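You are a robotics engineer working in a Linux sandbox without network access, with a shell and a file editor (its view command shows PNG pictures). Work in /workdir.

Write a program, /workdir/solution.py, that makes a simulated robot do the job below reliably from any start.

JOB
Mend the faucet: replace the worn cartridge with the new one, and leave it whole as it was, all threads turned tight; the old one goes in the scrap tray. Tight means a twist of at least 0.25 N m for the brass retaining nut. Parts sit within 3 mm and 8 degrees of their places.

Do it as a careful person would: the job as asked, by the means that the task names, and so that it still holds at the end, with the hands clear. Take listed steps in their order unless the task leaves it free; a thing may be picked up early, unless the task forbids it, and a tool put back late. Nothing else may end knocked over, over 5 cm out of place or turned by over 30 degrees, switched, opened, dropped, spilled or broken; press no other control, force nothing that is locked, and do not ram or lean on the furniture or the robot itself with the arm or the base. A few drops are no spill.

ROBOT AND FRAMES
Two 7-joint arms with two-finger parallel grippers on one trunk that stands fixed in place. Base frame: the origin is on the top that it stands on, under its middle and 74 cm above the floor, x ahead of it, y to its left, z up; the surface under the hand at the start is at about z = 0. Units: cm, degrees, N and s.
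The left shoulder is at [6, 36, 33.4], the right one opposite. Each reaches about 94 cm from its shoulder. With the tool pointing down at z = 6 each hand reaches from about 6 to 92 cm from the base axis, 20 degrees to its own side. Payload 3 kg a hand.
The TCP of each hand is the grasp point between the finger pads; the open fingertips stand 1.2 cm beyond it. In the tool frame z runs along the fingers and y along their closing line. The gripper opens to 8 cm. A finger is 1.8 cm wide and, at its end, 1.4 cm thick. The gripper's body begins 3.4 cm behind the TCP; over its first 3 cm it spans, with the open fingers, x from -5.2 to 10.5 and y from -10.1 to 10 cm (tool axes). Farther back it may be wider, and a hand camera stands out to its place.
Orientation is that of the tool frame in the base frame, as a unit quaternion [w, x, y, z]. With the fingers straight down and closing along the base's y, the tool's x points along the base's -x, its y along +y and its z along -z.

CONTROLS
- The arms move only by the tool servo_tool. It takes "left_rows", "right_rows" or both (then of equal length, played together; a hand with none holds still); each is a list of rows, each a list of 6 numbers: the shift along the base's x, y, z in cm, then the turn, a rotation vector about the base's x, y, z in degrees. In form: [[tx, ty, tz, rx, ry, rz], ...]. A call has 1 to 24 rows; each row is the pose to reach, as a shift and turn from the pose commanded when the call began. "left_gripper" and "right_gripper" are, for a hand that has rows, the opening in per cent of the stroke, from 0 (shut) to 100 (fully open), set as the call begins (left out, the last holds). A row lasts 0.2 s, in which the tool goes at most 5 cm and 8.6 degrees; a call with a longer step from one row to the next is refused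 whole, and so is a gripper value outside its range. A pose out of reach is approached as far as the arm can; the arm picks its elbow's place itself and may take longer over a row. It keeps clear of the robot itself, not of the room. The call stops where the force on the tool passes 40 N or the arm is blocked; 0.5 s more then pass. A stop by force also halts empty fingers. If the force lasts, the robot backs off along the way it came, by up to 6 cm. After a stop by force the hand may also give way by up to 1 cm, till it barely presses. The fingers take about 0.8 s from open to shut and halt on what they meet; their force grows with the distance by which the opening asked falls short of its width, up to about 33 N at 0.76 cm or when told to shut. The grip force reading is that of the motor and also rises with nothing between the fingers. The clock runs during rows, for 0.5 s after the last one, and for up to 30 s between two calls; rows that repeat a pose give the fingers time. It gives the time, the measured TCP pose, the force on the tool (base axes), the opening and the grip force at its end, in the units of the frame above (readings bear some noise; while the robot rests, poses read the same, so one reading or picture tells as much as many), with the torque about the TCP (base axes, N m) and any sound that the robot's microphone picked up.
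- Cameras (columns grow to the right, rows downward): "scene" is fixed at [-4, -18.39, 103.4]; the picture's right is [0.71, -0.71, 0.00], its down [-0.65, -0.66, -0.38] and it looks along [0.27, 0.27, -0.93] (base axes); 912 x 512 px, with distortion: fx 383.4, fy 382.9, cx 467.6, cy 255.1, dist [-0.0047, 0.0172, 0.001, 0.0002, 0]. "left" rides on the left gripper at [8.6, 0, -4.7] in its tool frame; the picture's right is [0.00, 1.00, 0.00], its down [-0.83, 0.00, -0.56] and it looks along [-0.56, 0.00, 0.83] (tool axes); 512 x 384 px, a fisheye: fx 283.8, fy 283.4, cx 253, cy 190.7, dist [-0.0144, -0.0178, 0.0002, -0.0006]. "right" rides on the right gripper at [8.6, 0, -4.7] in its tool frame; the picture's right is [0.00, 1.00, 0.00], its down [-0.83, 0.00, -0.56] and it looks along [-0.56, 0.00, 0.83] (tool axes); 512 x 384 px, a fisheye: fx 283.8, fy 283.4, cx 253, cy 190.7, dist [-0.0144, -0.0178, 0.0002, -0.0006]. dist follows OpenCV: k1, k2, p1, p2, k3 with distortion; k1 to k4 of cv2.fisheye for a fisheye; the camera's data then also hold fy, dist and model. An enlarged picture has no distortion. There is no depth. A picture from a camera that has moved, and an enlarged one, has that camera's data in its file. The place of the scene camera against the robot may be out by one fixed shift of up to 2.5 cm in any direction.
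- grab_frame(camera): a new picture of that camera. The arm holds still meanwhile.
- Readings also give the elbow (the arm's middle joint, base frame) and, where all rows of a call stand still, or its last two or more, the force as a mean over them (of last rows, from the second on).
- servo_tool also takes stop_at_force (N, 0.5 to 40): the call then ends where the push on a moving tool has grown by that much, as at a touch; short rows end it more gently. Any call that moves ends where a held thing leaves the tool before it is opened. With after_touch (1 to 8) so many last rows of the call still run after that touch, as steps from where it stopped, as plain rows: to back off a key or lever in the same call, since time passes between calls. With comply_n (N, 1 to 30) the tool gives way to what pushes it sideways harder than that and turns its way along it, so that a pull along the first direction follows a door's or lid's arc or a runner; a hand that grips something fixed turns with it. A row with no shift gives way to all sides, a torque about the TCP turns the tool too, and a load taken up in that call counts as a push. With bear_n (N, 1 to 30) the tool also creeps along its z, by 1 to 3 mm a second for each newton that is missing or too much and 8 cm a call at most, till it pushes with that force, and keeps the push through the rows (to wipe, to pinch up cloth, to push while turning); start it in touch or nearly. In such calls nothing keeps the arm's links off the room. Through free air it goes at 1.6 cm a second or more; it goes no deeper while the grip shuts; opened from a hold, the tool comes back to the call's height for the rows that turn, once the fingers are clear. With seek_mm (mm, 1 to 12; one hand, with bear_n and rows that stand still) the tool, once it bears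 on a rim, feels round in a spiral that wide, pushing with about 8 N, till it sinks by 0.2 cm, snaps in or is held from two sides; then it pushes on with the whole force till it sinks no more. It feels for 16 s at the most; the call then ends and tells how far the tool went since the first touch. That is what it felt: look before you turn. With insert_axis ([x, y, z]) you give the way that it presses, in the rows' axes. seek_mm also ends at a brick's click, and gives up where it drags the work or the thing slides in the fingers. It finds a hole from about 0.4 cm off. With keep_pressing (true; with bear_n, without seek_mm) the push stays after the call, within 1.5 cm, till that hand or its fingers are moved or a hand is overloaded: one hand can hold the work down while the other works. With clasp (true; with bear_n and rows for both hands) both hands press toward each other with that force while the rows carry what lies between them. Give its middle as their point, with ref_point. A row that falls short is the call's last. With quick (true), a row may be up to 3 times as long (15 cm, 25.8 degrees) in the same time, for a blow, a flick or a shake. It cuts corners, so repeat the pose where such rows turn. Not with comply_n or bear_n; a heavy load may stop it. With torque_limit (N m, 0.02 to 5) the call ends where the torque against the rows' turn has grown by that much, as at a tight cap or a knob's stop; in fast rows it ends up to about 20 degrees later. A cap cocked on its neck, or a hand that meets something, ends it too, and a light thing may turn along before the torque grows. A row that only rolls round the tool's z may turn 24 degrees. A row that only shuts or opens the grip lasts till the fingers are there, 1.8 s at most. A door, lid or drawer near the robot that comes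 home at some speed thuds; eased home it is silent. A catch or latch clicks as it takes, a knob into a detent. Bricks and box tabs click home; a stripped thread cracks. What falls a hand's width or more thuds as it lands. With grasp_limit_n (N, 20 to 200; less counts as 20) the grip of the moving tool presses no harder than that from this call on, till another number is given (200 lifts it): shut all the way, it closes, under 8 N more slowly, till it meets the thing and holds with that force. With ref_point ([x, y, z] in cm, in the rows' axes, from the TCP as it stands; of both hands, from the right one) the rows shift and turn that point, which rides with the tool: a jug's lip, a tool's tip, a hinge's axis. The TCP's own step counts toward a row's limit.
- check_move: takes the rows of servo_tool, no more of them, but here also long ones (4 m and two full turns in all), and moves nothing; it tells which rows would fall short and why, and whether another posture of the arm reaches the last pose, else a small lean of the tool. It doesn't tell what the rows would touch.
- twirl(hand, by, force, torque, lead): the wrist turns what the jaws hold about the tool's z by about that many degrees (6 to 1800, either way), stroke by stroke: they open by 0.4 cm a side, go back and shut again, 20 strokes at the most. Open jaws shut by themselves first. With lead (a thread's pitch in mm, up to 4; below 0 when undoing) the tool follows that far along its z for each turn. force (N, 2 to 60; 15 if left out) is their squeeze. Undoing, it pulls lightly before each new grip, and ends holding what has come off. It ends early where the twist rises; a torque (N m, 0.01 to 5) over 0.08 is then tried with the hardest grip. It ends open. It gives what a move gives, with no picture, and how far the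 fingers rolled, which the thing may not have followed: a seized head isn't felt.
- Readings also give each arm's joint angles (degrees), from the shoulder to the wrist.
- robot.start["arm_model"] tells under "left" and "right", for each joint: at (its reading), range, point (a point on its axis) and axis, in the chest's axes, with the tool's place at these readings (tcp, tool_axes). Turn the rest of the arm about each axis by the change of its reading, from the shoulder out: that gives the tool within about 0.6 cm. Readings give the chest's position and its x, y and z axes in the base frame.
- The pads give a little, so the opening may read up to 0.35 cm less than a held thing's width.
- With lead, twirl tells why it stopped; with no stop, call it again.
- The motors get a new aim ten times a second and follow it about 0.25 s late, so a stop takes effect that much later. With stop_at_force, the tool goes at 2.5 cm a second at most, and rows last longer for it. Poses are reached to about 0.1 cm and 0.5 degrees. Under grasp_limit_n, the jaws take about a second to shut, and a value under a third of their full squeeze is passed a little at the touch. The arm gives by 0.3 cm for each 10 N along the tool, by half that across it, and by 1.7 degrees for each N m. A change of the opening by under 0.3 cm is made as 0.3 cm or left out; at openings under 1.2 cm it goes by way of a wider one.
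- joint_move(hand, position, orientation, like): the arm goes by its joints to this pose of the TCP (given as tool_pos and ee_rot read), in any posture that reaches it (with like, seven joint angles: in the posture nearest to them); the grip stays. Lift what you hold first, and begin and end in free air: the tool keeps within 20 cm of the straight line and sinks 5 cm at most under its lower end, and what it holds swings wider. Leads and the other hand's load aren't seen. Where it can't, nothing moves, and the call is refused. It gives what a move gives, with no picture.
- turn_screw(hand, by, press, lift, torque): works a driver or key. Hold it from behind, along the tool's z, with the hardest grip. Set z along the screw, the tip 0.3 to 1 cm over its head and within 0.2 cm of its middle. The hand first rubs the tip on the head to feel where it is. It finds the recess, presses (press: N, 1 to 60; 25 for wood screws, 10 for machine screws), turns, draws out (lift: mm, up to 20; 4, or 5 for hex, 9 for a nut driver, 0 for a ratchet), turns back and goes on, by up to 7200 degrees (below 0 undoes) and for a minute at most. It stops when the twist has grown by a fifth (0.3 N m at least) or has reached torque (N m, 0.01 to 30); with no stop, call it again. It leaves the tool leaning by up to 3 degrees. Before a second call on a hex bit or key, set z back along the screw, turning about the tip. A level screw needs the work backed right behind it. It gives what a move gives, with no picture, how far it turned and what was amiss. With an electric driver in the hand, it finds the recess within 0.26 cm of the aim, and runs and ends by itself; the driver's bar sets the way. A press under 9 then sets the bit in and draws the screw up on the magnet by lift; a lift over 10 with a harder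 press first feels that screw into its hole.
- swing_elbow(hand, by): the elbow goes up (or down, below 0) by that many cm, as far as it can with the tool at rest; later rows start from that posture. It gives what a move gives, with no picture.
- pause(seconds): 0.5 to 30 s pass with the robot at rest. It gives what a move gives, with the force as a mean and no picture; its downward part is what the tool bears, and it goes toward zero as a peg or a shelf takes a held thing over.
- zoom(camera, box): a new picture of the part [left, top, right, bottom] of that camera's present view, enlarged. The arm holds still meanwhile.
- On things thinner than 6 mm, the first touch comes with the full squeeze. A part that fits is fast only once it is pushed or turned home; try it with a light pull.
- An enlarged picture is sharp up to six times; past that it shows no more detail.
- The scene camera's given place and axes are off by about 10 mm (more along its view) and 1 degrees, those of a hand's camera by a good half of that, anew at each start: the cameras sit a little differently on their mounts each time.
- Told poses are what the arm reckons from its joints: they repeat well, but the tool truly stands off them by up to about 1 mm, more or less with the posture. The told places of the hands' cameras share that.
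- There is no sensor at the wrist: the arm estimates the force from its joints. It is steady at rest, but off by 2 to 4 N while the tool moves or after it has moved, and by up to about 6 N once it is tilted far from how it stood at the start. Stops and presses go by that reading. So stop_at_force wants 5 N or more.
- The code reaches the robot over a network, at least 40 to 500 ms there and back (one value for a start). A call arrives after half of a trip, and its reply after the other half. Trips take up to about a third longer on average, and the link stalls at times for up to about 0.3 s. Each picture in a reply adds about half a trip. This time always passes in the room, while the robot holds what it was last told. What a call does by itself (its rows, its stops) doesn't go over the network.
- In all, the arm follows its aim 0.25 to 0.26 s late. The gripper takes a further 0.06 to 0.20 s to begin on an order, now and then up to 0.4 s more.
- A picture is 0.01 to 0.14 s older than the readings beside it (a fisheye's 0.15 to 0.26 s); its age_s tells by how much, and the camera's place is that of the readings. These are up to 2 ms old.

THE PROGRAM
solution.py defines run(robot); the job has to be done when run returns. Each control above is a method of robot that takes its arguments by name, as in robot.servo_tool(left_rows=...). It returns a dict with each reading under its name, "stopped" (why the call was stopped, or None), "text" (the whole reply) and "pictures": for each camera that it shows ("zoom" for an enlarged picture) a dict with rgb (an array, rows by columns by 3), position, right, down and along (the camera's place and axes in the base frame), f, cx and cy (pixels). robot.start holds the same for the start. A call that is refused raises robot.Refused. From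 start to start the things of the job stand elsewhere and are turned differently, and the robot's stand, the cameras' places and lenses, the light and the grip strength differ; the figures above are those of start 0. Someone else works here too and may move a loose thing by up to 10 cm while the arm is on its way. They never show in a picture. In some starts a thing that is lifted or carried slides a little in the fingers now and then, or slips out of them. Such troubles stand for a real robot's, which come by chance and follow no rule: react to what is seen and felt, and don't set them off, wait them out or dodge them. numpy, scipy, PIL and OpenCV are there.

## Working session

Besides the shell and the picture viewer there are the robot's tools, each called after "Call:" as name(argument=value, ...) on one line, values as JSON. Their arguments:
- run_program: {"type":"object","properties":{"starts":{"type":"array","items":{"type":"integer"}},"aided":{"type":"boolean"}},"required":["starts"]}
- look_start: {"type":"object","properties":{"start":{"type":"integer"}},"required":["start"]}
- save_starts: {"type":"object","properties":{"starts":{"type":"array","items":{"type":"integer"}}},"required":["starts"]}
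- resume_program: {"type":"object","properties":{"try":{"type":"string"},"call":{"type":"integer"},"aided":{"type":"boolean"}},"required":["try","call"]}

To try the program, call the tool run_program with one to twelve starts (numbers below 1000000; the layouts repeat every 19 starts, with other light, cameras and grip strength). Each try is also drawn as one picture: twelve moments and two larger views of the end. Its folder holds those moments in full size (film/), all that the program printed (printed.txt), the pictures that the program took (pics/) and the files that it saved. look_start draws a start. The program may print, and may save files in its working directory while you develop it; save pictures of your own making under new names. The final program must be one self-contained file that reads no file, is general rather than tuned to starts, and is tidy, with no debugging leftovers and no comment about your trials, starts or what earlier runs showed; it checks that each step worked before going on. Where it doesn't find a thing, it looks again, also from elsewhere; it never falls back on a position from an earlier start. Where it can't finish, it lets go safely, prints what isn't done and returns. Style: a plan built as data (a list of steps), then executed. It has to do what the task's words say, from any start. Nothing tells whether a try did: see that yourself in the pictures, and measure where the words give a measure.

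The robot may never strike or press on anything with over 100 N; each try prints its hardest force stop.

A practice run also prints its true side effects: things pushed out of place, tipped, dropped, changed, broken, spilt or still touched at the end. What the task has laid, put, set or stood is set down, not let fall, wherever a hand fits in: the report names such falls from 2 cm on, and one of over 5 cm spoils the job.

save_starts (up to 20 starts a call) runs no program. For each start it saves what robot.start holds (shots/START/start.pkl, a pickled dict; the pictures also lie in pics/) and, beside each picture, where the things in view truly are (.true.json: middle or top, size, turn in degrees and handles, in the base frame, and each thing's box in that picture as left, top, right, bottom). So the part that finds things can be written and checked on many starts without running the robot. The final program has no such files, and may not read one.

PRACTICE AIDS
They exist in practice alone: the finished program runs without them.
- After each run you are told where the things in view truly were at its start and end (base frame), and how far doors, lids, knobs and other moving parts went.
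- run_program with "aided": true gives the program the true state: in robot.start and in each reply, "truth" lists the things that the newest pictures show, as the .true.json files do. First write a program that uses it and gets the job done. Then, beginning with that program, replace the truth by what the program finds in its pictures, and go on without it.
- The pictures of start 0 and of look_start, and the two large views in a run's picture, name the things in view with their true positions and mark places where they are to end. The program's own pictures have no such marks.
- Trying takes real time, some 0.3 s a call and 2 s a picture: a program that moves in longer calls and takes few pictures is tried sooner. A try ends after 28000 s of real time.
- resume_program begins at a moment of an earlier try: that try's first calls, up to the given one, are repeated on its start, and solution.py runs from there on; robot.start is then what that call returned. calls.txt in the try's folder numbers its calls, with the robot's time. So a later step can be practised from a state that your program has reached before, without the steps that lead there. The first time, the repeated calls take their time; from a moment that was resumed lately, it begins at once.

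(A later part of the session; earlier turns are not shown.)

```bash
cd /workdir; ls runs | tail -5; ls runs/048*; d=$(ls -d runs/048*/*147*); echo $d; ls $d | head -30; grep -n "would meet" $d/trace.txt | head -20
```

```text
048_start145
048_start147
048_start148
048_start150
048_start151
runs/048_start133:
calls.txt
film
film.png
j001.jpg
j001.pkl
j002.jpg
j002.pkl
j003.jpg
j003.pkl
j004.jpg
j004.pkl
j005.jpg
j005.pkl
j006.jpg
j006.pkl
j007.jpg
j007.pkl
j008.jpg
j008.pkl
j009.jpg
j009.pkl
j010.jpg
j010.pkl
j011.jpg
j011.pkl
j012.jpg
j012.pkl
j013.jpg
j013.pkl
j014.jpg
j014.pkl
j015.jpg
j015.pkl
j016.jpg
j016.pkl
j017.jpg
j017.pkl
j018.jpg
j018.pkl
j019.jpg
j019.pkl
j020.jpg
j020.pkl
j021.jpg
j021.pkl
j022.jpg
j022.pkl
j023.jpg
j023.pkl
j024.jpg
j024.pkl
j025.jpg
j025.pkl
j026.jpg
j026.pkl
j027.jpg
j027.pkl
j028.jpg
j028.pkl
j029.jpg
j029.pkl
j030.jpg
j030.pkl
j031.jpg
j031.pkl
j032.jpg
j032.pkl
j033.jpg
j033.pkl
j034.jpg
j034.pkl
j035.jpg
j035.pkl
j036.jpg
j036.pkl
j037.jpg
j037.pkl
j038.jpg
j038.pkl
j039.jpg
j039.pkl
j040.jpg
j040.pkl
j041.jpg
j041.pkl
j042.jpg
j042.pkl
j043.jpg
j043.pkl
j044.jpg
j044.pkl
j045.jpg
j045.pkl
j046.jpg
j046.pkl
j047.jpg
j047.pkl
j048.jpg
j048.pkl
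j049.jpg
j049.pkl
j050.jpg
j050.pkl
j051.jpg
j051.pkl
j052.jpg
j052.pkl
j053.jpg
j053.pkl
j054.jpg
j054.pkl
j055.jpg
j055.pkl
j056.jpg
j056.pkl
j057.jpg
j057.pkl
j058.jpg
j058.pkl
j059.jpg
j059.pkl
j060.jpg
j060.pkl
j061.jpg
j061.pkl
j062.jpg
j062.pkl
j063.jpg
j063.pkl
j064.jpg
j064.pkl
j065.jpg
j065.pkl
j066.jpg
j066.pkl
j067.jpg
j067.pkl
j068.jpg
j068.pkl
j069.jpg
j069.pkl
j070.jpg
j070.pkl
j071.jpg
j071.pkl
j072.jpg
j072.pkl
j073.jpg
j073.pkl
j074.jpg
j074.pkl
j075.jpg
j075.pkl
j076.jpg
j076.pkl
j077.jpg
j077.pkl
j078.jpg
j078.pkl
j079.jpg
j079.pkl
j080.jpg
j080.pkl
j081.jpg
j081.pkl
j082.jpg
j082.pkl
j083.jpg
j083.pkl
j084.jpg
j084.pkl
j085.jpg
j085.pkl
j086.jpg
j086.pkl
j087.jpg
j087.pkl
j088.jpg
j088.pkl
j089.jpg
j089.pkl
j090.jpg
j090.pkl
j091.jpg
j091.pkl
j092.jpg
j092.pkl
j093.jpg
j093.pkl
j094.jpg
j094.pkl
j095.jpg
j095.pkl
j096.jpg
j096.pkl
j097.jpg
j097.pkl
j098.jpg
j098.pkl
j099.jpg
j099.pkl
j100.jpg
j100.pkl
j101.jpg
j101.pkl
j102.jpg
j102.pkl
j103.jpg
j103.pkl
j104.jpg
j104.pkl
j105.jpg
j105.pkl
j106.jpg
j106.pkl
j107.jpg
j107.pkl
j108.jpg
j108.pkl
j109.jpg
j109.pkl
j110.jpg
j110.pkl
j111.jpg
j111.pkl
j112.jpg
j112.pkl
j113.jpg
j113.pkl
j114.jpg
j114.pkl
j115.jpg
j115.pkl
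j116.jpg
j116.pkl
j117.jpg
j117.pkl
j118.jpg
j118.pkl
j119.jpg
j119.pkl
j120.jpg
j120.pkl
j121.jpg
j121.pkl
j122.jpg
j122.pkl
j123.jpg
j123.pkl
j124.jpg
j124.pkl
j125.jpg
j125.pkl
j126.jpg
j126.pkl
j127.jpg
j127.pkl
j128.jpg
j128.pkl
j129.jpg
j129.pkl
j130.jpg
j130.pkl
j131.jpg
j131.pkl
j132.jpg
j132.pkl
j133.jpg
j133.pkl
j134.jpg
j134.pkl
j135.jpg
j135.pkl
j136.jpg
j136.pkl
j137.jpg
j137.pkl
j138.jpg
j138.pkl
j139.jpg
j139.pkl
j140.jpg
j140.pkl
j141.jpg
j141.pkl
j142.jpg
j142.pkl
j143.jpg
j143.pkl
j144.jpg
j144.pkl
j145.jpg
j145.pkl
j146.jpg
j146.pkl
j147.jpg
j147.pkl
j148.jpg
j148.pkl
j149.jpg
j149.pkl
j150.jpg
j150.pkl
j151.jpg
j151.pkl
j152.jpg
j152.pkl
j153.jpg
j153.pkl
j154.jpg
j154.pkl
j155.jpg
j155.pkl
j156.jpg
j156.pkl
j157.jpg
j157.pkl
j158.jpg
j158.pkl
j159.jpg
j159.pkl
j160.jpg
j160.pkl
j161.jpg
j161.pkl
j162.jpg
j162.pkl
j163.jpg
j163.pkl
j164.jpg
j164.pkl
j165.jpg
j165.pkl
j166.jpg
j166.pkl
j167.jpg
j167.pkl
j168.jpg
j168.pkl
j169.jpg
j169.pkl
j170.jpg
j170.pkl
j171.jpg
j171.pkl
j172.jpg
j172.pkl
log.txt
pics
printed.txt
solution.py
state0.pkl
state1.pkl
state10.pkl
state11.pkl
state12.pkl
state13.pkl
state14.pkl
state15.pkl
state16.pkl
state2.pkl
state3.pkl
state4.pkl
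state5.pkl
state6.pkl
state7.pkl
state8.pkl
state9.pkl
trace.txt

runs/048_start134:
calls.txt
film
film.png
j001.jpg
j001.pkl
j002.jpg
j002.pkl
j003.jpg
j003.pkl
j004.jpg
j004.pkl
j005.jpg
j005.pkl
j006.jpg
j006.pkl
j007.jpg
j007.pkl
j008.jpg
j008.pkl
j009.jpg
j009.pkl
j010.jpg
j010.pkl
j011.jpg
j011.pkl
j012.jpg
j012.pkl
j013.jpg
j013.pkl
j014.jpg
j014.pkl
j015.jpg
j015.pkl
j016.jpg
j016.pkl
j017.jpg
j017.pkl
j018.jpg
j018.pkl
j019.jpg
j019.pkl
j020.jpg
j020.pkl
j021.jpg
j021.pkl
j022.jpg
j022.pkl
j023.jpg
j023.pkl
j024.jpg
j024.pkl
j025.jpg
j025.pkl
j026.jpg
j026.pkl
j027.jpg
j027.pkl
j028.jpg
j028.pkl
j029.jpg
j029.pkl
j030.jpg
j030.pkl
j031.jpg
j031.pkl
j032.jpg
j032.pkl
j033.jpg
j033.pkl
j034.jpg
j034.pkl
j035.jpg
j035.pkl
j036.jpg
j036.pkl
j037.jpg
j037.pkl
j038.jpg
j038.pkl
j039.jpg
j039.pkl
j040.jpg
j040.pkl
j041.jpg
j041.pkl
j042.jpg
j042.pkl
j043.jpg
j043.pkl
j044.jpg
j044.pkl
j045.jpg
j045.pkl
j046.jpg
j046.pkl
j047.jpg
j047.pkl
j048.jpg
j048.pkl
j049.jpg
j049.pkl
j050.jpg
j050.pkl
j051.jpg
j051.pkl
j052.jpg
j052.pkl
j053.jpg
j053.pkl
j054.jpg
j054.pkl
j055.jpg
j055.pkl
j056.jpg
j056.pkl
j057.jpg
j057.pkl
j058.jpg
j058.pkl
j059.jpg
j059.pkl
j060.jpg
j060.pkl
j061.jpg
j061.pkl
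j062.jpg
j062.pkl
j063.jpg
j063.pkl
j064.jpg
j064.pkl
j065.jpg
j065.pkl
j066.jpg
j066.pkl
j067.jpg
j067.pkl
j068.jpg
j068.pkl
j069.jpg
j069.pkl
j070.jpg
j070.pkl
j071.jpg
j071.pkl
j072.jpg
j072.pkl
j073.jpg
j073.pkl
j074.jpg
j074.pkl
j075.jpg
j075.pkl
j076.jpg
j076.pkl
j077.jpg
j077.pkl
j078.jpg
j078.pkl
j079.jpg
j079.pkl
j080.jpg
j080.pkl
j081.jpg
j081.pkl
j082.jpg
j082.pkl
j083.jpg
j083.pkl
j084.jpg
j084.pkl
j085.jpg
j085.pkl
j086.jpg
j086.pkl
j087.jpg
j087.pkl
j088.jpg
j088.pkl
j089.jpg
j089.pkl
j090.jpg
j090.pkl
j091.jpg
j091.pkl
j092.jpg
j092.pkl
j093.jpg
j093.pkl
j094.jpg
j094.pkl
j095.jpg
j095.pkl
j096.jpg
j096.pkl
j097.jpg
j097.pkl
j098.jpg
j098.pkl
j099.jpg
j099.pkl
j100.jpg
j100.pkl
j101.jpg
j101.pkl
j102.jpg
j102.pkl
j103.jpg
j103.pkl
j104.jpg
j104.pkl
j105.jpg
j105.pkl
j106.jpg
j106.pkl
j107.jpg
j107.pkl
j108.jpg
j108.pkl
j109.jpg
j109.pkl
j110.jpg
j110.pkl
j111.jpg
j111.pkl
j112.jpg
j112.pkl
j113.jpg
j113.pkl
j114.jpg
j114.pkl
j115.jpg
j115.pkl
j116.jpg
j116.pkl
j117.jpg
j117.pkl
j118.jpg
j118.pkl
j119.jpg
j119.pkl
j120.jpg
j120.pkl
j121.jpg
j121.pkl
j122.jpg
j122.pkl
j123.jpg
j123.pkl
j124.jpg
j124.pkl
j125.jpg
j125.pkl
j126.jpg
j126.pkl
j127.jpg
j127.pkl
j128.jpg
j128.pkl
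j129.jpg
j129.pkl
j130.jpg
j130.pkl
j131.jpg
j131.pkl
j132.jpg
j132.pkl
j133.jpg
j133.pkl
j134.jpg
j134.pkl
j135.jpg
j135.pkl
j136.jpg
j136.pkl
j137.jpg
j137.pkl
j138.jpg
j138.pkl
j139.jpg
j139.pkl
j140.jpg
j140.pkl
j141.jpg
j141.pkl
j142.jpg
j142.pkl
j143.jpg
j143.pkl
j144.jpg
j144.pkl
j145.jpg
j145.pkl
j146.jpg
j146.pkl
j147.jpg
j147.pkl
j148.jpg
j148.pkl
j149.jpg
j149.pkl
j150.jpg
j150.pkl
j151.jpg
j151.pkl
j152.jpg
j152.pkl
j153.jpg
j153.pkl
j154.jpg
j154.pkl
j155.jpg
j155.pkl
j156.jpg
j156.pkl
j157.jpg
j157.pkl
j158.jpg
j158.pkl
j159.jpg
j159.pkl
j160.jpg
j160.pkl
j161.jpg
j161.pkl
j162.jpg
j162.pkl
j163.jpg
j163.pkl
j164.jpg
j164.pkl
j165.jpg
j165.pkl
j166.jpg
j166.pkl
j167.jpg
j167.pkl
j168.jpg
j168.pkl
j169.jpg
j169.pkl
j170.jpg
j170.pkl
j171.jpg
j171.pkl
j172.jpg
j172.pkl
j173.jpg
j173.pkl
j174.jpg
j174.pkl
j175.jpg
j175.pkl
j176.jpg
j176.pkl
j177.jpg
j177.pkl
j178.jpg
j178.pkl
log.txt
pics
printed.txt
solution.py
state0.pkl
state1.pkl
state10.pkl
state11.pkl
state12.pkl
state13.pkl
state14.pkl
state15.pkl
state16.pkl
state2.pkl
state3.pkl
state4.pkl
state5.pkl
state6.pkl
state7.pkl
state8.pkl
state9.pkl
trace.txt

runs/048_start135:
calls.txt
film
film.png
j001.jpg
j001.pkl
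j002.jpg
j002.pkl
j003.jpg
j003.pkl
j004.jpg
j004.pkl
j005.jpg
j005.pkl
j006.jpg
j006.pkl
j007.jpg
j007.pkl
j008.jpg
j008.pkl
j009.jpg
j009.pkl
j010.jpg
j010.pkl
j011.jpg
j011.pkl
j012.jpg
j012.pkl
j013.jpg
j013.pkl
j014.jpg
j014.pkl
j015.jpg
j015.pkl
j016.jpg
j016.pkl
j017.jpg
j017.pkl
j018.jpg
j018.pkl
j019.jpg
j019.pkl
j020.jpg
j020.pkl
j021.jpg
j021.pkl
j022.jpg
j022.pkl
j023.jpg
j023.pkl
j024.jpg
j024.pkl
j025.jpg
j025.pkl
j026.jpg
j026.pkl
j027.jpg
j027.pkl
j028.jpg
j028.pkl
j029.jpg
j029.pkl
j030.jpg
j030.pkl
j031.jpg
j031.pkl
j032.jpg
j032.pkl
j033.jpg
j033.pkl
j034.jpg
j034.pkl
j035.jpg
j035.pkl
j036.jpg
j036.pkl
j037.jpg
j037.pkl
j038.jpg
j038.pkl
j039.jpg
j039.pkl
j040.jpg
j040.pkl
j041.jpg
j041.pkl
j042.jpg
j042.pkl
j043.jpg
j043.pkl
j044.jpg
j044.pkl
j045.jpg
j045.pkl
j046.jpg
j046.pkl
j047.jpg
j047.pkl
j048.jpg
j048.pkl
j049.jpg
j049.pkl
j050.jpg
j050.pkl
j051.jpg
j051.pkl
j052.jpg
j052.pkl
j053.jpg
j053.pkl
j054.jpg
j054.pkl
j055.jpg
j055.pkl
j056.jpg
j056.pkl
j057.jpg
j057.pkl
j058.jpg
j058.pkl
j059.jpg
j059.pkl
j060.jpg
j060.pkl
j061.jpg
j061.pkl
j062.jpg
j062.pkl
j063.jpg
j063.pkl
j064.jpg
j064.pkl
j065.jpg
j065.pkl
j066.jpg
j066.pkl
j067.jpg
j067.pkl
j068.jpg
j068.pkl
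j069.jpg
j069.pkl
j070.jpg
j070.pkl
j071.jpg
j071.pkl
j072.jpg
j072.pkl
j073.jpg
j073.pkl
j074.jpg
j074.pkl
j075.jpg
j075.pkl
j076.jpg
j076.pkl
j077.jpg
j077.pkl
j078.jpg
j078.pkl
j079.jpg
j079.pkl
j080.jpg
j080.pkl
j081.jpg
j081.pkl
j082.jpg
j082.pkl
j083.jpg
j083.pkl
j084.jpg
j084.pkl
j085.jpg
j085.pkl
j086.jpg
j086.pkl
j087.jpg
j087.pkl
j088.jpg
j088.pkl
j089.jpg
j089.pkl
j090.jpg
j090.pkl
j091.jpg
j091.pkl
j092.jpg
j092.pkl
j093.jpg
j093.pkl
j094.jpg
j094.pkl
j095.jpg
j095.pkl
j096.jpg
j096.pkl
j097.jpg
j097.pkl
j098.jpg
j098.pkl
j099.jpg
j099.pkl
j100.jpg
j100.pkl
j101.jpg
j101.pkl
j102.jpg
j102.pkl
j103.jpg
j103.pkl
j104.jpg
j104.pkl
j105.jpg
j105.pkl
j106.jpg
j106.pkl
j107.jpg
j107.pkl
j108.jpg
j108.pkl
j109.jpg
j109.pkl
j110.jpg
j110.pkl
j111.jpg
j111.pkl
j112.jpg
j112.pkl
j113.jpg
j113.pkl
j114.jpg
j114.pkl
j115.jpg
j115.pkl
j116.jpg
j116.pkl
j117.jpg
j117.pkl
j118.jpg
j118.pkl
j119.jpg
j119.pkl
j120.jpg
j120.pkl
j121.jpg
j121.pkl
j122.jpg
j122.pkl
j123.jpg
j123.pkl
j124.jpg
j124.pkl
j125.jpg
j125.pkl
j126.jpg
j126.pkl
j127.jpg
j127.pkl
j128.jpg
j128.pkl
j129.jpg
j129.pkl
j130.jpg
j130.pkl
j131.jpg
j131.pkl
j132.jpg
j132.pkl
j133.jpg
j133.pkl
j134.jpg
j134.pkl
j135.jpg
j135.pkl
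j136.jpg
j136.pkl
j137.jpg
j137.pkl
j138.jpg
j138.pkl
j139.jpg
j139.pkl
j140.jpg
j140.pkl
j141.jpg
j141.pkl
j142.jpg
j142.pkl
j143.jpg
j143.pkl
j144.jpg
j144.pkl
j145.jpg
j145.pkl
j146.jpg
j146.pkl
j147.jpg
j147.pkl
j148.jpg
j148.pkl
j149.jpg
j149.pkl
j150.jpg
j150.pkl
j151.jpg
j151.pkl
j152.jpg
j152.pkl
j153.jpg
j153.pkl
j154.jpg
j154.pkl
j155.jpg
j155.pkl
j156.jpg
j156.pkl
j157.jpg
j157.pkl
j158.jpg
j158.pkl
j159.jpg
j159.pkl
j160.jpg
j160.pkl
j161.jpg
j161.pkl
log.txt
pics
printed.txt
solution.py
state0.pkl
state1.pkl
state10.pkl
state11.pkl
state12.pkl
state13.pkl
state14.pkl
state15.pkl
state16.pkl
state2.pkl
state3.pkl
state4.pkl
state5.pkl
state6.pkl
state7.pkl
state8.pkl
state9.pkl
trace.txt

runs/048_start136:
calls.txt
film
film.png
j001.jpg
j001.pkl
j002.jpg
j002.pkl
j003.jpg
j003.pkl
j004.jpg
j004.pkl
j005.jpg
j005.pkl
j006.jpg
j006.pkl
j007.jpg
j007.pkl
j008.jpg
j008.pkl
j009.jpg
j009.pkl
j010.jpg
j010.pkl
j011.jpg
j011.pkl
j012.jpg
j012.pkl
j013.jpg
j013.pkl
j014.jpg
j014.pkl
j015.jpg
j015.pkl
j016.jpg
j016.pkl
j017.jpg
j017.pkl
j018.jpg
j018.pkl
j019.jpg
j019.pkl
j020.jpg
j020.pkl
j021.jpg
j021.pkl
j022.jpg
j022.pkl
j023.jpg
j023.pkl
j024.jpg
j024.pkl
j025.jpg
j025.pkl
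j026.jpg
j026.pkl
j027.jpg
j027.pkl
j028.jpg
j028.pkl
j029.jpg
j029.pkl
j030.jpg
j030.pkl
j031.jpg
j031.pkl
j032.jpg
j032.pkl
j033.jpg
j033.pkl
j034.jpg
j034.pkl
j035.jpg
j035.pkl
j036.jpg
j036.pkl
j037.jpg
j037.pkl
j038.jpg
j038.pkl
j039.jpg
j039.pkl
j040.jpg
j040.pkl
j041.jpg
j041.pkl
j042.jpg
j042.pkl
j043.jpg
j043.pkl
j044.jpg
j044.pkl
j045.jpg
j045.pkl
j046.jpg
j046.pkl
j047.jpg
j047.pkl
j048.jpg
j048.pkl
j049.jpg
j049.pkl
j050.jpg
j050.pkl
j051.jpg
j051.pkl
j052.jpg
j052.pkl
j053.jpg
j053.pkl
j054.jpg
j054.pkl
j055.jpg
j055.pkl
j056.jpg
j056.pkl
j057.jpg
j057.pkl
j058.jpg
j058.pkl
j059.jpg
j059.pkl
j060.jpg
j060.pkl
j061.jpg
j061.pkl
j062.jpg
j062.pkl
j063.jpg
j063.pkl
j064.jpg
j064.pkl
j065.jpg
j065.pkl
j066.jpg
j066.pkl
j067.jpg
j067.pkl
j068.jpg
j068.pkl
j069.jpg
j069.pkl
j070.jpg
j070.pkl
j071.jpg
j071.pkl
j072.jpg
j072.pkl
j073.jpg
j073.pkl
j074.jpg
j074.pkl
j075.jpg
j075.pkl
j076.jpg
j076.pkl
j077.jpg
j077.pkl
j078.jpg
j078.pkl
j079.jpg
j079.pkl
j080.jpg
j080.pkl
j081.jpg
j081.pkl
j082.jpg
j082.pkl
j083.jpg
j083.pkl
j084.jpg
j084.pkl
j085.jpg
j085.pkl
j086.jpg
j086.pkl
j087.jpg
j087.pkl
j088.jpg
j088.pkl
j089.jpg
j089.pkl
j090.jpg
j090.pkl
j091.jpg
j091.pkl
j092.jpg
j092.pkl
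j093.jpg
j093.pkl
j094.jpg
j094.pkl
j095.jpg
j095.pkl
j096.jpg
j096.pkl
j097.jpg
j097.pkl
j098.jpg
j098.pkl
j099.jpg
j099.pkl
j100.jpg
j100.pkl
j101.jpg
j101.pkl
j102.jpg
j102.pkl
j103.jpg
j103.pkl
j104.jpg
j104.pkl
j105.jpg
j105.pkl
j106.jpg
j106.pkl
j107.jpg
j107.pkl
j108.jpg
j108.pkl
j109.jpg
j109.pkl
j110.jpg
j110.pkl
j111.jpg
j111.pkl
j112.jpg
j112.pkl
j113.jpg
j113.pkl
j114.jpg
j114.pkl
j115.jpg
j115.pkl
j116.jpg
j116.pkl
j117.jpg
j117.pkl
j118.jpg
j118.pkl
j119.jpg
j119.pkl
j120.jpg
j120.pkl
j121.jpg
j121.pkl
j122.jpg
j122.pkl
j123.jpg
j123.pkl
j124.jpg
j124.pkl
j125.jpg
j125.pkl
j126.jpg
j126.pkl
j127.jpg
j127.pkl
j128.jpg
j128.pkl
j129.jpg
j129.pkl
j130.jpg
j130.pkl
j131.jpg
j131.pkl
j132.jpg
j132.pkl
j133.jpg
j133.pkl
j134.jpg
j134.pkl
j135.jpg
j135.pkl
j136.jpg
j136.pkl
j137.jpg
j137.pkl
j138.jpg
j138.pkl
j139.jpg
j139.pkl
j140.jpg
j140.pkl
j141.jpg
j141.pkl
j142.jpg
j142.pkl
j143.jpg
j143.pkl
j144.jpg
j144.pkl
j145.jpg
j145.pkl
j146.jpg
j146.pkl
j147.jpg
j147.pkl
j148.jpg
j148.pkl
j149.jpg
j149.pkl
j150.jpg
j150.pkl
j151.jpg
j151.pkl
j152.jpg
j152.pkl
j153.jpg
j153.pkl
j154.jpg
j154.pkl
j155.jpg
j155.pkl
j156.jpg
j156.pkl
j157.jpg
j157.pkl
j158.jpg
j158.pkl
j159.jpg
j159.pkl
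j160.jpg
j160.pkl
j161.jpg
j161.pkl
j162.jpg
j162.pkl
j163.jpg
j163.pkl
j164.jpg
j164.pkl
j165.jpg
j165.pkl
j166.jpg
j166.pkl
j167.jpg
j167.pkl
log.txt
pics
printed.txt
solution.py
state0.pkl
state1.pkl
state10.pkl
state11.pkl
state12.pkl
state13.pkl
state14.pkl
state15.pkl
state16.pkl
state2.pkl
state3.pkl
state4.pkl
state5.pkl
state6.pkl
state7.pkl
state8.pkl
state9.pkl
trace.txt

runs/048_start138:
calls.txt
film
film.png
j001.jpg
j001.pkl
j002.jpg
j002.pkl
j003.jpg
j003.pkl
j004.jpg
j004.pkl
j005.jpg
j005.pkl
j006.jpg
j006.pkl
j007.jpg
j007.pkl
j008.jpg
j008.pkl
j009.jpg
j009.pkl
j010.jpg
j010.pkl
j011.jpg
j011.pkl
j012.jpg
j012.pkl
j013.jpg
j013.pkl
j014.jpg
j014.pkl
j015.jpg
j015.pkl
j016.jpg
j016.pkl
j017.jpg
j017.pkl
j018.jpg
j018.pkl
j019.jpg
j019.pkl
j020.jpg
j020.pkl
j021.jpg
j021.pkl
j022.jpg
j022.pkl
j023.jpg
j023.pkl
j024.jpg
j024.pkl
j025.jpg
j025.pkl
j026.jpg
j026.pkl
j027.jpg
j027.pkl
j028.jpg
j028.pkl
j029.jpg
j029.pkl
j030.jpg
j030.pkl
j031.jpg
j031.pkl
j032.jpg
j032.pkl
j033.jpg
j033.pkl
j034.jpg
j034.pkl
j035.jpg
j035.pkl
j036.jpg
j036.pkl
j037.jpg
j037.pkl
j038.jpg
j038.pkl
j039.jpg
j039.pkl
j040.jpg
j040.pkl
j041.jpg
j041.pkl
j042.jpg
j042.pkl
j043.jpg
j043.pkl
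j044.jpg
j044.pkl
j045.jpg
j045.pkl
j046.jpg
j046.pkl
j047.jpg
j047.pkl
j048.jpg
j048.pkl
j049.jpg
j049.pkl
j050.jpg
j050.pkl
j051.jpg
j051.pkl
j052.jpg
j052.pkl
j053.jpg
j053.pkl
j054.jpg
j054.pkl
j055.jpg
j055.pkl
j056.jpg
j056.pkl
j057.jpg
j057.pkl
j058.jpg
j058.pkl
j059.jpg
j059.pkl
j060.jpg
j060.pkl
j061.jpg
j061.pkl
j062.jpg
j062.pkl
j063.jpg
j063.pkl
j064.jpg
j064.pkl
j065.jpg
j065.pkl
j066.jpg
j066.pkl
j067.jpg
j067.pkl
j068.jpg
j068.pkl
j069.jpg
j069.pkl
j070.jpg
j070.pkl
j071.jpg
j071.pkl
j072.jpg
j072.pkl
j073.jpg
j073.pkl
j074.jpg
j074.pkl
j075.jpg
j075.pkl
j076.jpg
j076.pkl
j077.jpg
j077.pkl
j078.jpg
j078.pkl
j079.jpg
j079.pkl
j080.jpg
j080.pkl
j081.jpg
j081.pkl
j082.jpg
j082.pkl
j083.jpg
j083.pkl
j084.jpg
j084.pkl
j085.jpg
< truncated lines 1643-3196 >
...g
j083.pkl
j084.jpg
j084.pkl
j085.jpg
j085.pkl
j086.jpg
j086.pkl
j087.jpg
j087.pkl
j088.jpg
j088.pkl
j089.jpg
j089.pkl
j090.jpg
j090.pkl
j091.jpg
j091.pkl
j092.jpg
j092.pkl
j093.jpg
j093.pkl
j094.jpg
j094.pkl
j095.jpg
j095.pkl
j096.jpg
j096.pkl
j097.jpg
j097.pkl
j098.jpg
j098.pkl
j099.jpg
j099.pkl
j100.jpg
j100.pkl
j101.jpg
j101.pkl
j102.jpg
j102.pkl
j103.jpg
j103.pkl
j104.jpg
j104.pkl
j105.jpg
j105.pkl
j106.jpg
j106.pkl
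j107.jpg
j107.pkl
j108.jpg
j108.pkl
j109.jpg
j109.pkl
j110.jpg
j110.pkl
j111.jpg
j111.pkl
j112.jpg
j112.pkl
j113.jpg
j113.pkl
j114.jpg
j114.pkl
j115.jpg
j115.pkl
j116.jpg
j116.pkl
j117.jpg
j117.pkl
j118.jpg
j118.pkl
j119.jpg
j119.pkl
j120.jpg
j120.pkl
j121.jpg
j121.pkl
j122.jpg
j122.pkl
j123.jpg
j123.pkl
j124.jpg
j124.pkl
j125.jpg
j125.pkl
j126.jpg
j126.pkl
j127.jpg
j127.pkl
j128.jpg
j128.pkl
j129.jpg
j129.pkl
j130.jpg
j130.pkl
j131.jpg
j131.pkl
j132.jpg
j132.pkl
j133.jpg
j133.pkl
j134.jpg
j134.pkl
j135.jpg
j135.pkl
j136.jpg
j136.pkl
j137.jpg
j137.pkl
j138.jpg
j138.pkl
j139.jpg
j139.pkl
j140.jpg
j140.pkl
j141.jpg
j141.pkl
j142.jpg
j142.pkl
j143.jpg
j143.pkl
j144.jpg
j144.pkl
j145.jpg
j145.pkl
j146.jpg
j146.pkl
j147.jpg
j147.pkl
j148.jpg
j148.pkl
j149.jpg
j149.pkl
j150.jpg
j150.pkl
j151.jpg
j151.pkl
j152.jpg
j152.pkl
j153.jpg
j153.pkl
j154.jpg
j154.pkl
j155.jpg
j155.pkl
j156.jpg
j156.pkl
j157.jpg
j157.pkl
j158.jpg
j158.pkl
j159.jpg
j159.pkl
j160.jpg
j160.pkl
j161.jpg
j161.pkl
j162.jpg
j162.pkl
j163.jpg
j163.pkl
j164.jpg
j164.pkl
j165.jpg
j165.pkl
j166.jpg
j166.pkl
j167.jpg
j167.pkl
j168.jpg
j168.pkl
j169.jpg
j169.pkl
j170.jpg
j170.pkl
j171.jpg
j171.pkl
j172.jpg
j172.pkl
j173.jpg
j173.pkl
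j174.jpg
j174.pkl
j175.jpg
j175.pkl
j176.jpg
j176.pkl
j177.jpg
j177.pkl
j178.jpg
j178.pkl
j179.jpg
j179.pkl
j180.jpg
j180.pkl
j181.jpg
j181.pkl
j182.jpg
j182.pkl
j183.jpg
j183.pkl
j184.jpg
j184.pkl
j185.jpg
j185.pkl
j186.jpg
j186.pkl
j187.jpg
j187.pkl
j188.jpg
j188.pkl
j189.jpg
j189.pkl
j190.jpg
j190.pkl
j191.jpg
j191.pkl
j192.jpg
j192.pkl
j193.jpg
j193.pkl
j194.jpg
j194.pkl
j195.jpg
j195.pkl
j196.jpg
j196.pkl
j197.jpg
j197.pkl
j198.jpg
j198.pkl
j199.jpg
j199.pkl
j200.jpg
j200.pkl
j201.jpg
j201.pkl
j202.jpg
j202.pkl
j203.jpg
j203.pkl
j204.jpg
j204.pkl
j205.jpg
j205.pkl
j206.jpg
j206.pkl
j207.jpg
j207.pkl
j208.jpg
j208.pkl
j209.jpg
j209.pkl
j210.jpg
j210.pkl
j211.jpg
j211.pkl
j212.jpg
j212.pkl
j213.jpg
j213.pkl
j214.jpg
j214.pkl
j215.jpg
j215.pkl
j216.jpg
j216.pkl
j217.jpg
j217.pkl
j218.jpg
j218.pkl
j219.jpg
j219.pkl
j220.jpg
j220.pkl
j221.jpg
j221.pkl
j222.jpg
j222.pkl
j223.jpg
j223.pkl
j224.jpg
j224.pkl
j225.jpg
j225.pkl
j226.jpg
j226.pkl
j227.jpg
j227.pkl
j228.jpg
j228.pkl
j229.jpg
j229.pkl
j230.jpg
j230.pkl
j231.jpg
j231.pkl
j232.jpg
j232.pkl
j233.jpg
j233.pkl
j234.jpg
j234.pkl
j235.jpg
j235.pkl
j236.jpg
j236.pkl
j237.jpg
j237.pkl
j238.jpg
j238.pkl
j239.jpg
j239.pkl
j240.jpg
j240.pkl
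j241.jpg
j241.pkl
j242.jpg
j242.pkl
j243.jpg
j243.pkl
j244.jpg
j244.pkl
j245.jpg
j245.pkl
j246.jpg
j246.pkl
log.txt
pics
printed.txt
solution.py
state0.pkl
state1.pkl
state10.pkl
state11.pkl
state12.pkl
state13.pkl
state14.pkl
state15.pkl
state16.pkl
state2.pkl
state3.pkl
state4.pkl
state5.pkl
state6.pkl
state7.pkl
state8.pkl
state9.pkl
trace.txt

runs/048_start148:
calls.txt
film
film.png
j001.jpg
j001.pkl
j002.jpg
j002.pkl
j003.jpg
j003.pkl
j004.jpg
j004.pkl
j005.jpg
j005.pkl
j006.jpg
j006.pkl
j007.jpg
j007.pkl
j008.jpg
j008.pkl
j009.jpg
j009.pkl
j010.jpg
j010.pkl
j011.jpg
j011.pkl
j012.jpg
j012.pkl
j013.jpg
j013.pkl
j014.jpg
j014.pkl
j015.jpg
j015.pkl
j016.jpg
j016.pkl
j017.jpg
j017.pkl
j018.jpg
j018.pkl
j019.jpg
j019.pkl
j020.jpg
j020.pkl
j021.jpg
j021.pkl
j022.jpg
j022.pkl
j023.jpg
j023.pkl
j024.jpg
j024.pkl
j025.jpg
j025.pkl
j026.jpg
j026.pkl
j027.jpg
j027.pkl
j028.jpg
j028.pkl
j029.jpg
j029.pkl
j030.jpg
j030.pkl
j031.jpg
j031.pkl
j032.jpg
j032.pkl
j033.jpg
j033.pkl
j034.jpg
j034.pkl
j035.jpg
j035.pkl
j036.jpg
j036.pkl
j037.jpg
j037.pkl
j038.jpg
j038.pkl
j039.jpg
j039.pkl
j040.jpg
j040.pkl
j041.jpg
j041.pkl
j042.jpg
j042.pkl
j043.jpg
j043.pkl
j044.jpg
j044.pkl
j045.jpg
j045.pkl
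j046.jpg
j046.pkl
j047.jpg
j047.pkl
j048.jpg
j048.pkl
j049.jpg
j049.pkl
j050.jpg
j050.pkl
j051.jpg
j051.pkl
j052.jpg
j052.pkl
j053.jpg
j053.pkl
j054.jpg
j054.pkl
j055.jpg
j055.pkl
j056.jpg
j056.pkl
j057.jpg
j057.pkl
j058.jpg
j058.pkl
j059.jpg
j059.pkl
j060.jpg
j060.pkl
j061.jpg
j061.pkl
j062.jpg
j062.pkl
j063.jpg
j063.pkl
j064.jpg
j064.pkl
j065.jpg
j065.pkl
j066.jpg
j066.pkl
j067.jpg
j067.pkl
j068.jpg
j068.pkl
j069.jpg
j069.pkl
j070.jpg
j070.pkl
j071.jpg
j071.pkl
j072.jpg
j072.pkl
j073.jpg
j073.pkl
j074.jpg
j074.pkl
j075.jpg
j075.pkl
j076.jpg
j076.pkl
j077.jpg
j077.pkl
j078.jpg
j078.pkl
j079.jpg
j079.pkl
j080.jpg
j080.pkl
j081.jpg
j081.pkl
j082.jpg
j082.pkl
j083.jpg
j083.pkl
j084.jpg
j084.pkl
j085.jpg
j085.pkl
j086.jpg
j086.pkl
j087.jpg
j087.pkl
j088.jpg
j088.pkl
j089.jpg
j089.pkl
j090.jpg
j090.pkl
j091.jpg
j091.pkl
j092.jpg
j092.pkl
j093.jpg
j093.pkl
j094.jpg
j094.pkl
j095.jpg
j095.pkl
j096.jpg
j096.pkl
j097.jpg
j097.pkl
j098.jpg
j098.pkl
j099.jpg
j099.pkl
j100.jpg
j100.pkl
j101.jpg
j101.pkl
j102.jpg
j102.pkl
j103.jpg
j103.pkl
j104.jpg
j104.pkl
j105.jpg
j105.pkl
j106.jpg
j106.pkl
j107.jpg
j107.pkl
j108.jpg
j108.pkl
j109.jpg
j109.pkl
j110.jpg
j110.pkl
j111.jpg
j111.pkl
j112.jpg
j112.pkl
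j113.jpg
j113.pkl
j114.jpg
j114.pkl
j115.jpg
j115.pkl
j116.jpg
j116.pkl
j117.jpg
j117.pkl
j118.jpg
j118.pkl
j119.jpg
j119.pkl
j120.jpg
j120.pkl
j121.jpg
j121.pkl
j122.jpg
j122.pkl
j123.jpg
j123.pkl
j124.jpg
j124.pkl
j125.jpg
j125.pkl
j126.jpg
j126.pkl
j127.jpg
j127.pkl
j128.jpg
j128.pkl
j129.jpg
j129.pkl
j130.jpg
j130.pkl
j131.jpg
j131.pkl
j132.jpg
j132.pkl
j133.jpg
j133.pkl
j134.jpg
j134.pkl
j135.jpg
j135.pkl
j136.jpg
j136.pkl
j137.jpg
j137.pkl
j138.jpg
j138.pkl
j139.jpg
j139.pkl
j140.jpg
j140.pkl
j141.jpg
j141.pkl
j142.jpg
j142.pkl
j143.jpg
j143.pkl
j144.jpg
j144.pkl
j145.jpg
j145.pkl
j146.jpg
j146.pkl
j147.jpg
j147.pkl
j148.jpg
j148.pkl
j149.jpg
j149.pkl
j150.jpg
j150.pkl
j151.jpg
j151.pkl
j152.jpg
j152.pkl
j153.jpg
j153.pkl
j154.jpg
j154.pkl
j155.jpg
j155.pkl
j156.jpg
j156.pkl
j157.jpg
j157.pkl
j158.jpg
j158.pkl
j159.jpg
j159.pkl
j160.jpg
j160.pkl
j161.jpg
j161.pkl
j162.jpg
j162.pkl
j163.jpg
j163.pkl
j164.jpg
j164.pkl
j165.jpg
j165.pkl
j166.jpg
j166.pkl
j167.jpg
j167.pkl
j168.jpg
j168.pkl
j169.jpg
j169.pkl
j170.jpg
j170.pkl
j171.jpg
j171.pkl
j172.jpg
j172.pkl
j173.jpg
j173.pkl
j174.jpg
j174.pkl
j175.jpg
j175.pkl
j176.jpg
j176.pkl
j177.jpg
j177.pkl
j178.jpg
j178.pkl
j179.jpg
j179.pkl
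j180.jpg
j180.pkl
j181.jpg
j181.pkl
j182.jpg
j182.pkl
j183.jpg
j183.pkl
j184.jpg
j184.pkl
j185.jpg
j185.pkl
j186.jpg
j186.pkl
j187.jpg
j187.pkl
j188.jpg
j188.pkl
j189.jpg
j189.pkl
j190.jpg
j190.pkl
j191.jpg
j191.pkl
log.txt
pics
printed.txt
solution.py
state0.pkl
state1.pkl
state10.pkl
state11.pkl
state12.pkl
state13.pkl
state14.pkl
state15.pkl
state16.pkl
state2.pkl
state3.pkl
state4.pkl
state5.pkl
state6.pkl
state7.pkl
state8.pkl
state9.pkl
trace.txt

runs/048_start150:
calls.txt
film
film.png
j001.jpg
j001.pkl
j002.jpg
j002.pkl
j003.jpg
j003.pkl
j004.jpg
j004.pkl
j005.jpg
j005.pkl
j006.jpg
j006.pkl
j007.jpg
j007.pkl
j008.jpg
j008.pkl
j009.jpg
j009.pkl
j010.jpg
j010.pkl
j011.jpg
j011.pkl
j012.jpg
j012.pkl
j013.jpg
j013.pkl
j014.jpg
j014.pkl
j015.jpg
j015.pkl
j016.jpg
j016.pkl
j017.jpg
j017.pkl
j018.jpg
j018.pkl
j019.jpg
j019.pkl
j020.jpg
j020.pkl
j021.jpg
j021.pkl
j022.jpg
j022.pkl
j023.jpg
j023.pkl
j024.jpg
j024.pkl
j025.jpg
j025.pkl
j026.jpg
j026.pkl
j027.jpg
j027.pkl
j028.jpg
j028.pkl
j029.jpg
j029.pkl
j030.jpg
j030.pkl
j031.jpg
j031.pkl
j032.jpg
j032.pkl
j033.jpg
j033.pkl
j034.jpg
j034.pkl
j035.jpg
j035.pkl
j036.jpg
j036.pkl
j037.jpg
j037.pkl
j038.jpg
j038.pkl
j039.jpg
j039.pkl
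j040.jpg
j040.pkl
j041.jpg
j041.pkl
j042.jpg
j042.pkl
j043.jpg
j043.pkl
j044.jpg
j044.pkl
j045.jpg
j045.pkl
j046.jpg
j046.pkl
j047.jpg
j047.pkl
j048.jpg
j048.pkl
j049.jpg
j049.pkl
j050.jpg
j050.pkl
j051.jpg
j051.pkl
j052.jpg
j052.pkl
j053.jpg
j053.pkl
j054.jpg
j054.pkl
j055.jpg
j055.pkl
j056.jpg
j056.pkl
j057.jpg
j057.pkl
j058.jpg
j058.pkl
j059.jpg
j059.pkl
j060.jpg
j060.pkl
j061.jpg
j061.pkl
j062.jpg
j062.pkl
j063.jpg
j063.pkl
j064.jpg
j064.pkl
j065.jpg
j065.pkl
j066.jpg
j066.pkl
j067.jpg
j067.pkl
j068.jpg
j068.pkl
j069.jpg
j069.pkl
j070.jpg
j070.pkl
j071.jpg
j071.pkl
j072.jpg
j072.pkl
j073.jpg
j073.pkl
j074.jpg
j074.pkl
j075.jpg
j075.pkl
j076.jpg
j076.pkl
j077.jpg
j077.pkl
j078.jpg
j078.pkl
j079.jpg
j079.pkl
j080.jpg
j080.pkl
j081.jpg
j081.pkl
j082.jpg
j082.pkl
j083.jpg
j083.pkl
j084.jpg
j084.pkl
j085.jpg
j085.pkl
j086.jpg
j086.pkl
j087.jpg
j087.pkl
j088.jpg
j088.pkl
j089.jpg
j089.pkl
j090.jpg
j090.pkl
j091.jpg
j091.pkl
j092.jpg
j092.pkl
j093.jpg
j093.pkl
j094.jpg
j094.pkl
j095.jpg
j095.pkl
j096.jpg
j096.pkl
j097.jpg
j097.pkl
j098.jpg
j098.pkl
j099.jpg
j099.pkl
j100.jpg
j100.pkl
j101.jpg
j101.pkl
j102.jpg
j102.pkl
j103.jpg
j103.pkl
j104.jpg
j104.pkl
j105.jpg
j105.pkl
j106.jpg
j106.pkl
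j107.jpg
j107.pkl
j108.jpg
j108.pkl
j109.jpg
j109.pkl
j110.jpg
j110.pkl
j111.jpg
j111.pkl
j112.jpg
j112.pkl
j113.jpg
j113.pkl
j114.jpg
j114.pkl
j115.jpg
j115.pkl
j116.jpg
j116.pkl
j117.jpg
j117.pkl
j118.jpg
j118.pkl
j119.jpg
j119.pkl
j120.jpg
j120.pkl
j121.jpg
j121.pkl
j122.jpg
j122.pkl
j123.jpg
j123.pkl
j124.jpg
j124.pkl
j125.jpg
j125.pkl
j126.jpg
j126.pkl
j127.jpg
j127.pkl
j128.jpg
j128.pkl
j129.jpg
j129.pkl
j130.jpg
j130.pkl
j131.jpg
j131.pkl
j132.jpg
j132.pkl
j133.jpg
j133.pkl
j134.jpg
j134.pkl
j135.jpg
j135.pkl
j136.jpg
j136.pkl
j137.jpg
j137.pkl
j138.jpg
j138.pkl
j139.jpg
j139.pkl
j140.jpg
j140.pkl
j141.jpg
j141.pkl
j142.jpg
j142.pkl
j143.jpg
j143.pkl
j144.jpg
j144.pkl
j145.jpg
j145.pkl
j146.jpg
j146.pkl
j147.jpg
j147.pkl
j148.jpg
j148.pkl
j149.jpg
j149.pkl
j150.jpg
j150.pkl
j151.jpg
j151.pkl
j152.jpg
j152.pkl
j153.jpg
j153.pkl
j154.jpg
j154.pkl
j155.jpg
j155.pkl
j156.jpg
j156.pkl
j157.jpg
j157.pkl
j158.jpg
j158.pkl
j159.jpg
j159.pkl
j160.jpg
j160.pkl
j161.jpg
j161.pkl
j162.jpg
j162.pkl
j163.jpg
j163.pkl
j164.jpg
j164.pkl
j165.jpg
j165.pkl
j166.jpg
j166.pkl
j167.jpg
j167.pkl
j168.jpg
j168.pkl
j169.jpg
j169.pkl
log.txt
pics
printed.txt
solution.py
state0.pkl
state1.pkl
state10.pkl
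state11.pkl
state12.pkl
state13.pkl
state14.pkl
state15.pkl
state16.pkl
state2.pkl
state3.pkl
state4.pkl
state5.pkl
state6.pkl
state7.pkl
state8.pkl
state9.pkl
trace.txt

runs/048_start151:
calls.txt
film
film.png
j001.jpg
j001.pkl
j002.jpg
j002.pkl
j003.jpg
j003.pkl
j004.jpg
j004.pkl
j005.jpg
j005.pkl
j006.jpg
j006.pkl
j007.jpg
j007.pkl
j008.jpg
j008.pkl
j009.jpg
j009.pkl
j010.jpg
j010.pkl
j011.jpg
j011.pkl
j012.jpg
j012.pkl
j013.jpg
j013.pkl
j014.jpg
j014.pkl
j015.jpg
j015.pkl
j016.jpg
j016.pkl
j017.jpg
j017.pkl
j018.jpg
j018.pkl
j019.jpg
j019.pkl
j020.jpg
j020.pkl
j021.jpg
j021.pkl
j022.jpg
j022.pkl
j023.jpg
j023.pkl
j024.jpg
j024.pkl
j025.jpg
j025.pkl
j026.jpg
j026.pkl
j027.jpg
j027.pkl
j028.jpg
j028.pkl
j029.jpg
j029.pkl
j030.jpg
j030.pkl
j031.jpg
j031.pkl
j032.jpg
j032.pkl
j033.jpg
j033.pkl
j034.jpg
j034.pkl
j035.jpg
j035.pkl
j036.jpg
j036.pkl
j037.jpg
j037.pkl
j038.jpg
j038.pkl
j039.jpg
j039.pkl
j040.jpg
j040.pkl
j041.jpg
j041.pkl
j042.jpg
j042.pkl
j043.jpg
j043.pkl
j044.jpg
j044.pkl
j045.jpg
j045.pkl
j046.jpg
j046.pkl
j047.jpg
j047.pkl
j048.jpg
j048.pkl
j049.jpg
j049.pkl
j050.jpg
j050.pkl
j051.jpg
j051.pkl
j052.jpg
j052.pkl
j053.jpg
j053.pkl
j054.jpg
j054.pkl
j055.jpg
j055.pkl
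j056.jpg
j056.pkl
j057.jpg
j057.pkl
j058.jpg
j058.pkl
j059.jpg
j059.pkl
j060.jpg
j060.pkl
j061.jpg
j061.pkl
j062.jpg
j062.pkl
j063.jpg
j063.pkl
j064.jpg
j064.pkl
j065.jpg
j065.pkl
j066.jpg
j066.pkl
j067.jpg
j067.pkl
j068.jpg
j068.pkl
j069.jpg
j069.pkl
j070.jpg
j070.pkl
j071.jpg
j071.pkl
j072.jpg
j072.pkl
j073.jpg
j073.pkl
j074.jpg
j074.pkl
j075.jpg
j075.pkl
j076.jpg
j076.pkl
j077.jpg
j077.pkl
j078.jpg
j078.pkl
j079.jpg
j079.pkl
j080.jpg
j080.pkl
j081.jpg
j081.pkl
j082.jpg
j082.pkl
j083.jpg
j083.pkl
j084.jpg
j084.pkl
j085.jpg
j085.pkl
j086.jpg
j086.pkl
j087.jpg
j087.pkl
j088.jpg
j088.pkl
j089.jpg
j089.pkl
j090.jpg
j090.pkl
j091.jpg
j091.pkl
j092.jpg
j092.pkl
j093.jpg
j093.pkl
j094.jpg
j094.pkl
j095.jpg
j095.pkl
j096.jpg
j096.pkl
j097.jpg
j097.pkl
j098.jpg
j098.pkl
j099.jpg
j099.pkl
j100.jpg
j100.pkl
j101.jpg
j101.pkl
j102.jpg
j102.pkl
j103.jpg
j103.pkl
j104.jpg
j104.pkl
j105.jpg
j105.pkl
j106.jpg
j106.pkl
j107.jpg
j107.pkl
j108.jpg
j108.pkl
j109.jpg
j109.pkl
j110.jpg
j110.pkl
j111.jpg
j111.pkl
j112.jpg
j112.pkl
j113.jpg
j113.pkl
j114.jpg
j114.pkl
j115.jpg
j115.pkl
j116.jpg
j116.pkl
j117.jpg
j117.pkl
j118.jpg
j118.pkl
j119.jpg
j119.pkl
j120.jpg
j120.pkl
j121.jpg
j121.pkl
j122.jpg
j122.pkl
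j123.jpg
j123.pkl
j124.jpg
j124.pkl
j125.jpg
j125.pkl
j126.jpg
j126.pkl
j127.jpg
j127.pkl
j128.jpg
j128.pkl
j129.jpg
j129.pkl
j130.jpg
j130.pkl
j131.jpg
j131.pkl
j132.jpg
j132.pkl
j133.jpg
j133.pkl
j134.jpg
j134.pkl
j135.jpg
j135.pkl
j136.jpg
j136.pkl
j137.jpg
j137.pkl
j138.jpg
j138.pkl
j139.jpg
j139.pkl
j140.jpg
j140.pkl
j141.jpg
j141.pkl
j142.jpg
j142.pkl
j143.jpg
j143.pkl
j144.jpg
j144.pkl
j145.jpg
j145.pkl
j146.jpg
j146.pkl
j147.jpg
j147.pkl
j148.jpg
j148.pkl
j149.jpg
j149.pkl
j150.jpg
j150.pkl
j151.jpg
j151.pkl
j152.jpg
j152.pkl
j153.jpg
j153.pkl
j154.jpg
j154.pkl
j155.jpg
j155.pkl
j156.jpg
j156.pkl
j157.jpg
j157.pkl
j158.jpg
j158.pkl
j159.jpg
j159.pkl
j160.jpg
j160.pkl
j161.jpg
j161.pkl
j162.jpg
j162.pkl
j163.jpg
j163.pkl
j164.jpg
j164.pkl
j165.jpg
j165.pkl
j166.jpg
j166.pkl
j167.jpg
j167.pkl
j168.jpg
j168.pkl
j169.jpg
j169.pkl
j170.jpg
j170.pkl
j171.jpg
j171.pkl
j172.jpg
j172.pkl
j173.jpg
j173.pkl
j174.jpg
j174.pkl
j175.jpg
j175.pkl
log.txt
pics
printed.txt
solution.py
state0.pkl
state1.pkl
state10.pkl
state11.pkl
state12.pkl
state13.pkl
state14.pkl
state15.pkl
state16.pkl
state2.pkl
state3.pkl
state4.pkl
state5.pkl
state6.pkl
state7.pkl
state8.pkl
state9.pkl
trace.txt
runs/048_start133/j147.jpg runs/048_start133/j147.pkl runs/048_start134/j147.jpg runs/048_start134/j147.pkl runs/048_start135/j147.jpg runs/048_start135/j147.pkl runs/048_start136/j147.jpg runs/048_start136/j147.pkl runs/048_start138/j147.jpg runs/048_start138/j147.pkl runs/048_start141/j147.jpg runs/048_start141/j147.pkl runs/048_start143/j147.jpg runs/048_start143/j147.pkl runs/048_start145/j147.jpg runs/048_start145/j147.pkl runs/048_start147/j147.jpg runs/048_start147/j147.pkl runs/048_start148/j147.jpg runs/048_start148/j147.pkl runs/048_start150/j147.jpg runs/048_start150/j147.pkl runs/048_start151/j147.jpg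 runs/048_start151/j147.pkl
runs/048_start133/j147.jpg
runs/048_start133/j147.pkl
runs/048_start134/j147.jpg
runs/048_start134/j147.pkl
runs/048_start135/j147.jpg
runs/048_start135/j147.pkl
runs/048_start136/j147.jpg
runs/048_start136/j147.pkl
runs/048_start138/j147.jpg
runs/048_start138/j147.pkl
runs/048_start141/j147.jpg
runs/048_start141/j147.pkl
runs/048_start143/j147.jpg
runs/048_start143/j147.pkl
runs/048_start145/j147.jpg
runs/048_start145/j147.pkl
runs/048_start147/j147.jpg
runs/048_start147/j147.pkl
runs/048_start148/j147.jpg
runs/048_start148/j147.pkl
runs/048_start150/j147.jpg
runs/048_start150/j147.pkl
runs/048_start151/j147.jpg
runs/048_start151/j147.pklgrep: runs/048_start151/j147.pkl/trace.txt: Not a directory
```

```bash
cd /workdir; d=runs/048_start147; cat $d/printed.txt | cut -c1-200 | head -20; grep -n -m3 -B6 -A6 "would meet" $d/trace.txt | cut -c1-420 | head -70
```

```text
put the worn cartridge in the tray: the right arm fell short: out of reach
put the worn cartridge in the tray: the right arm fell short: out of reach
put the worn cartridge in the tray: the right arm fell short: out of reach
put the worn cartridge in the tray: the right arm fell short: out of reach
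put the worn cartridge in the tray: the right arm fell short: out of reach
put the worn cartridge in the tray: the right arm fell short: out of reach
put the worn cartridge in the tray: the right arm fell short: out of reach
The faucet is mended.
```

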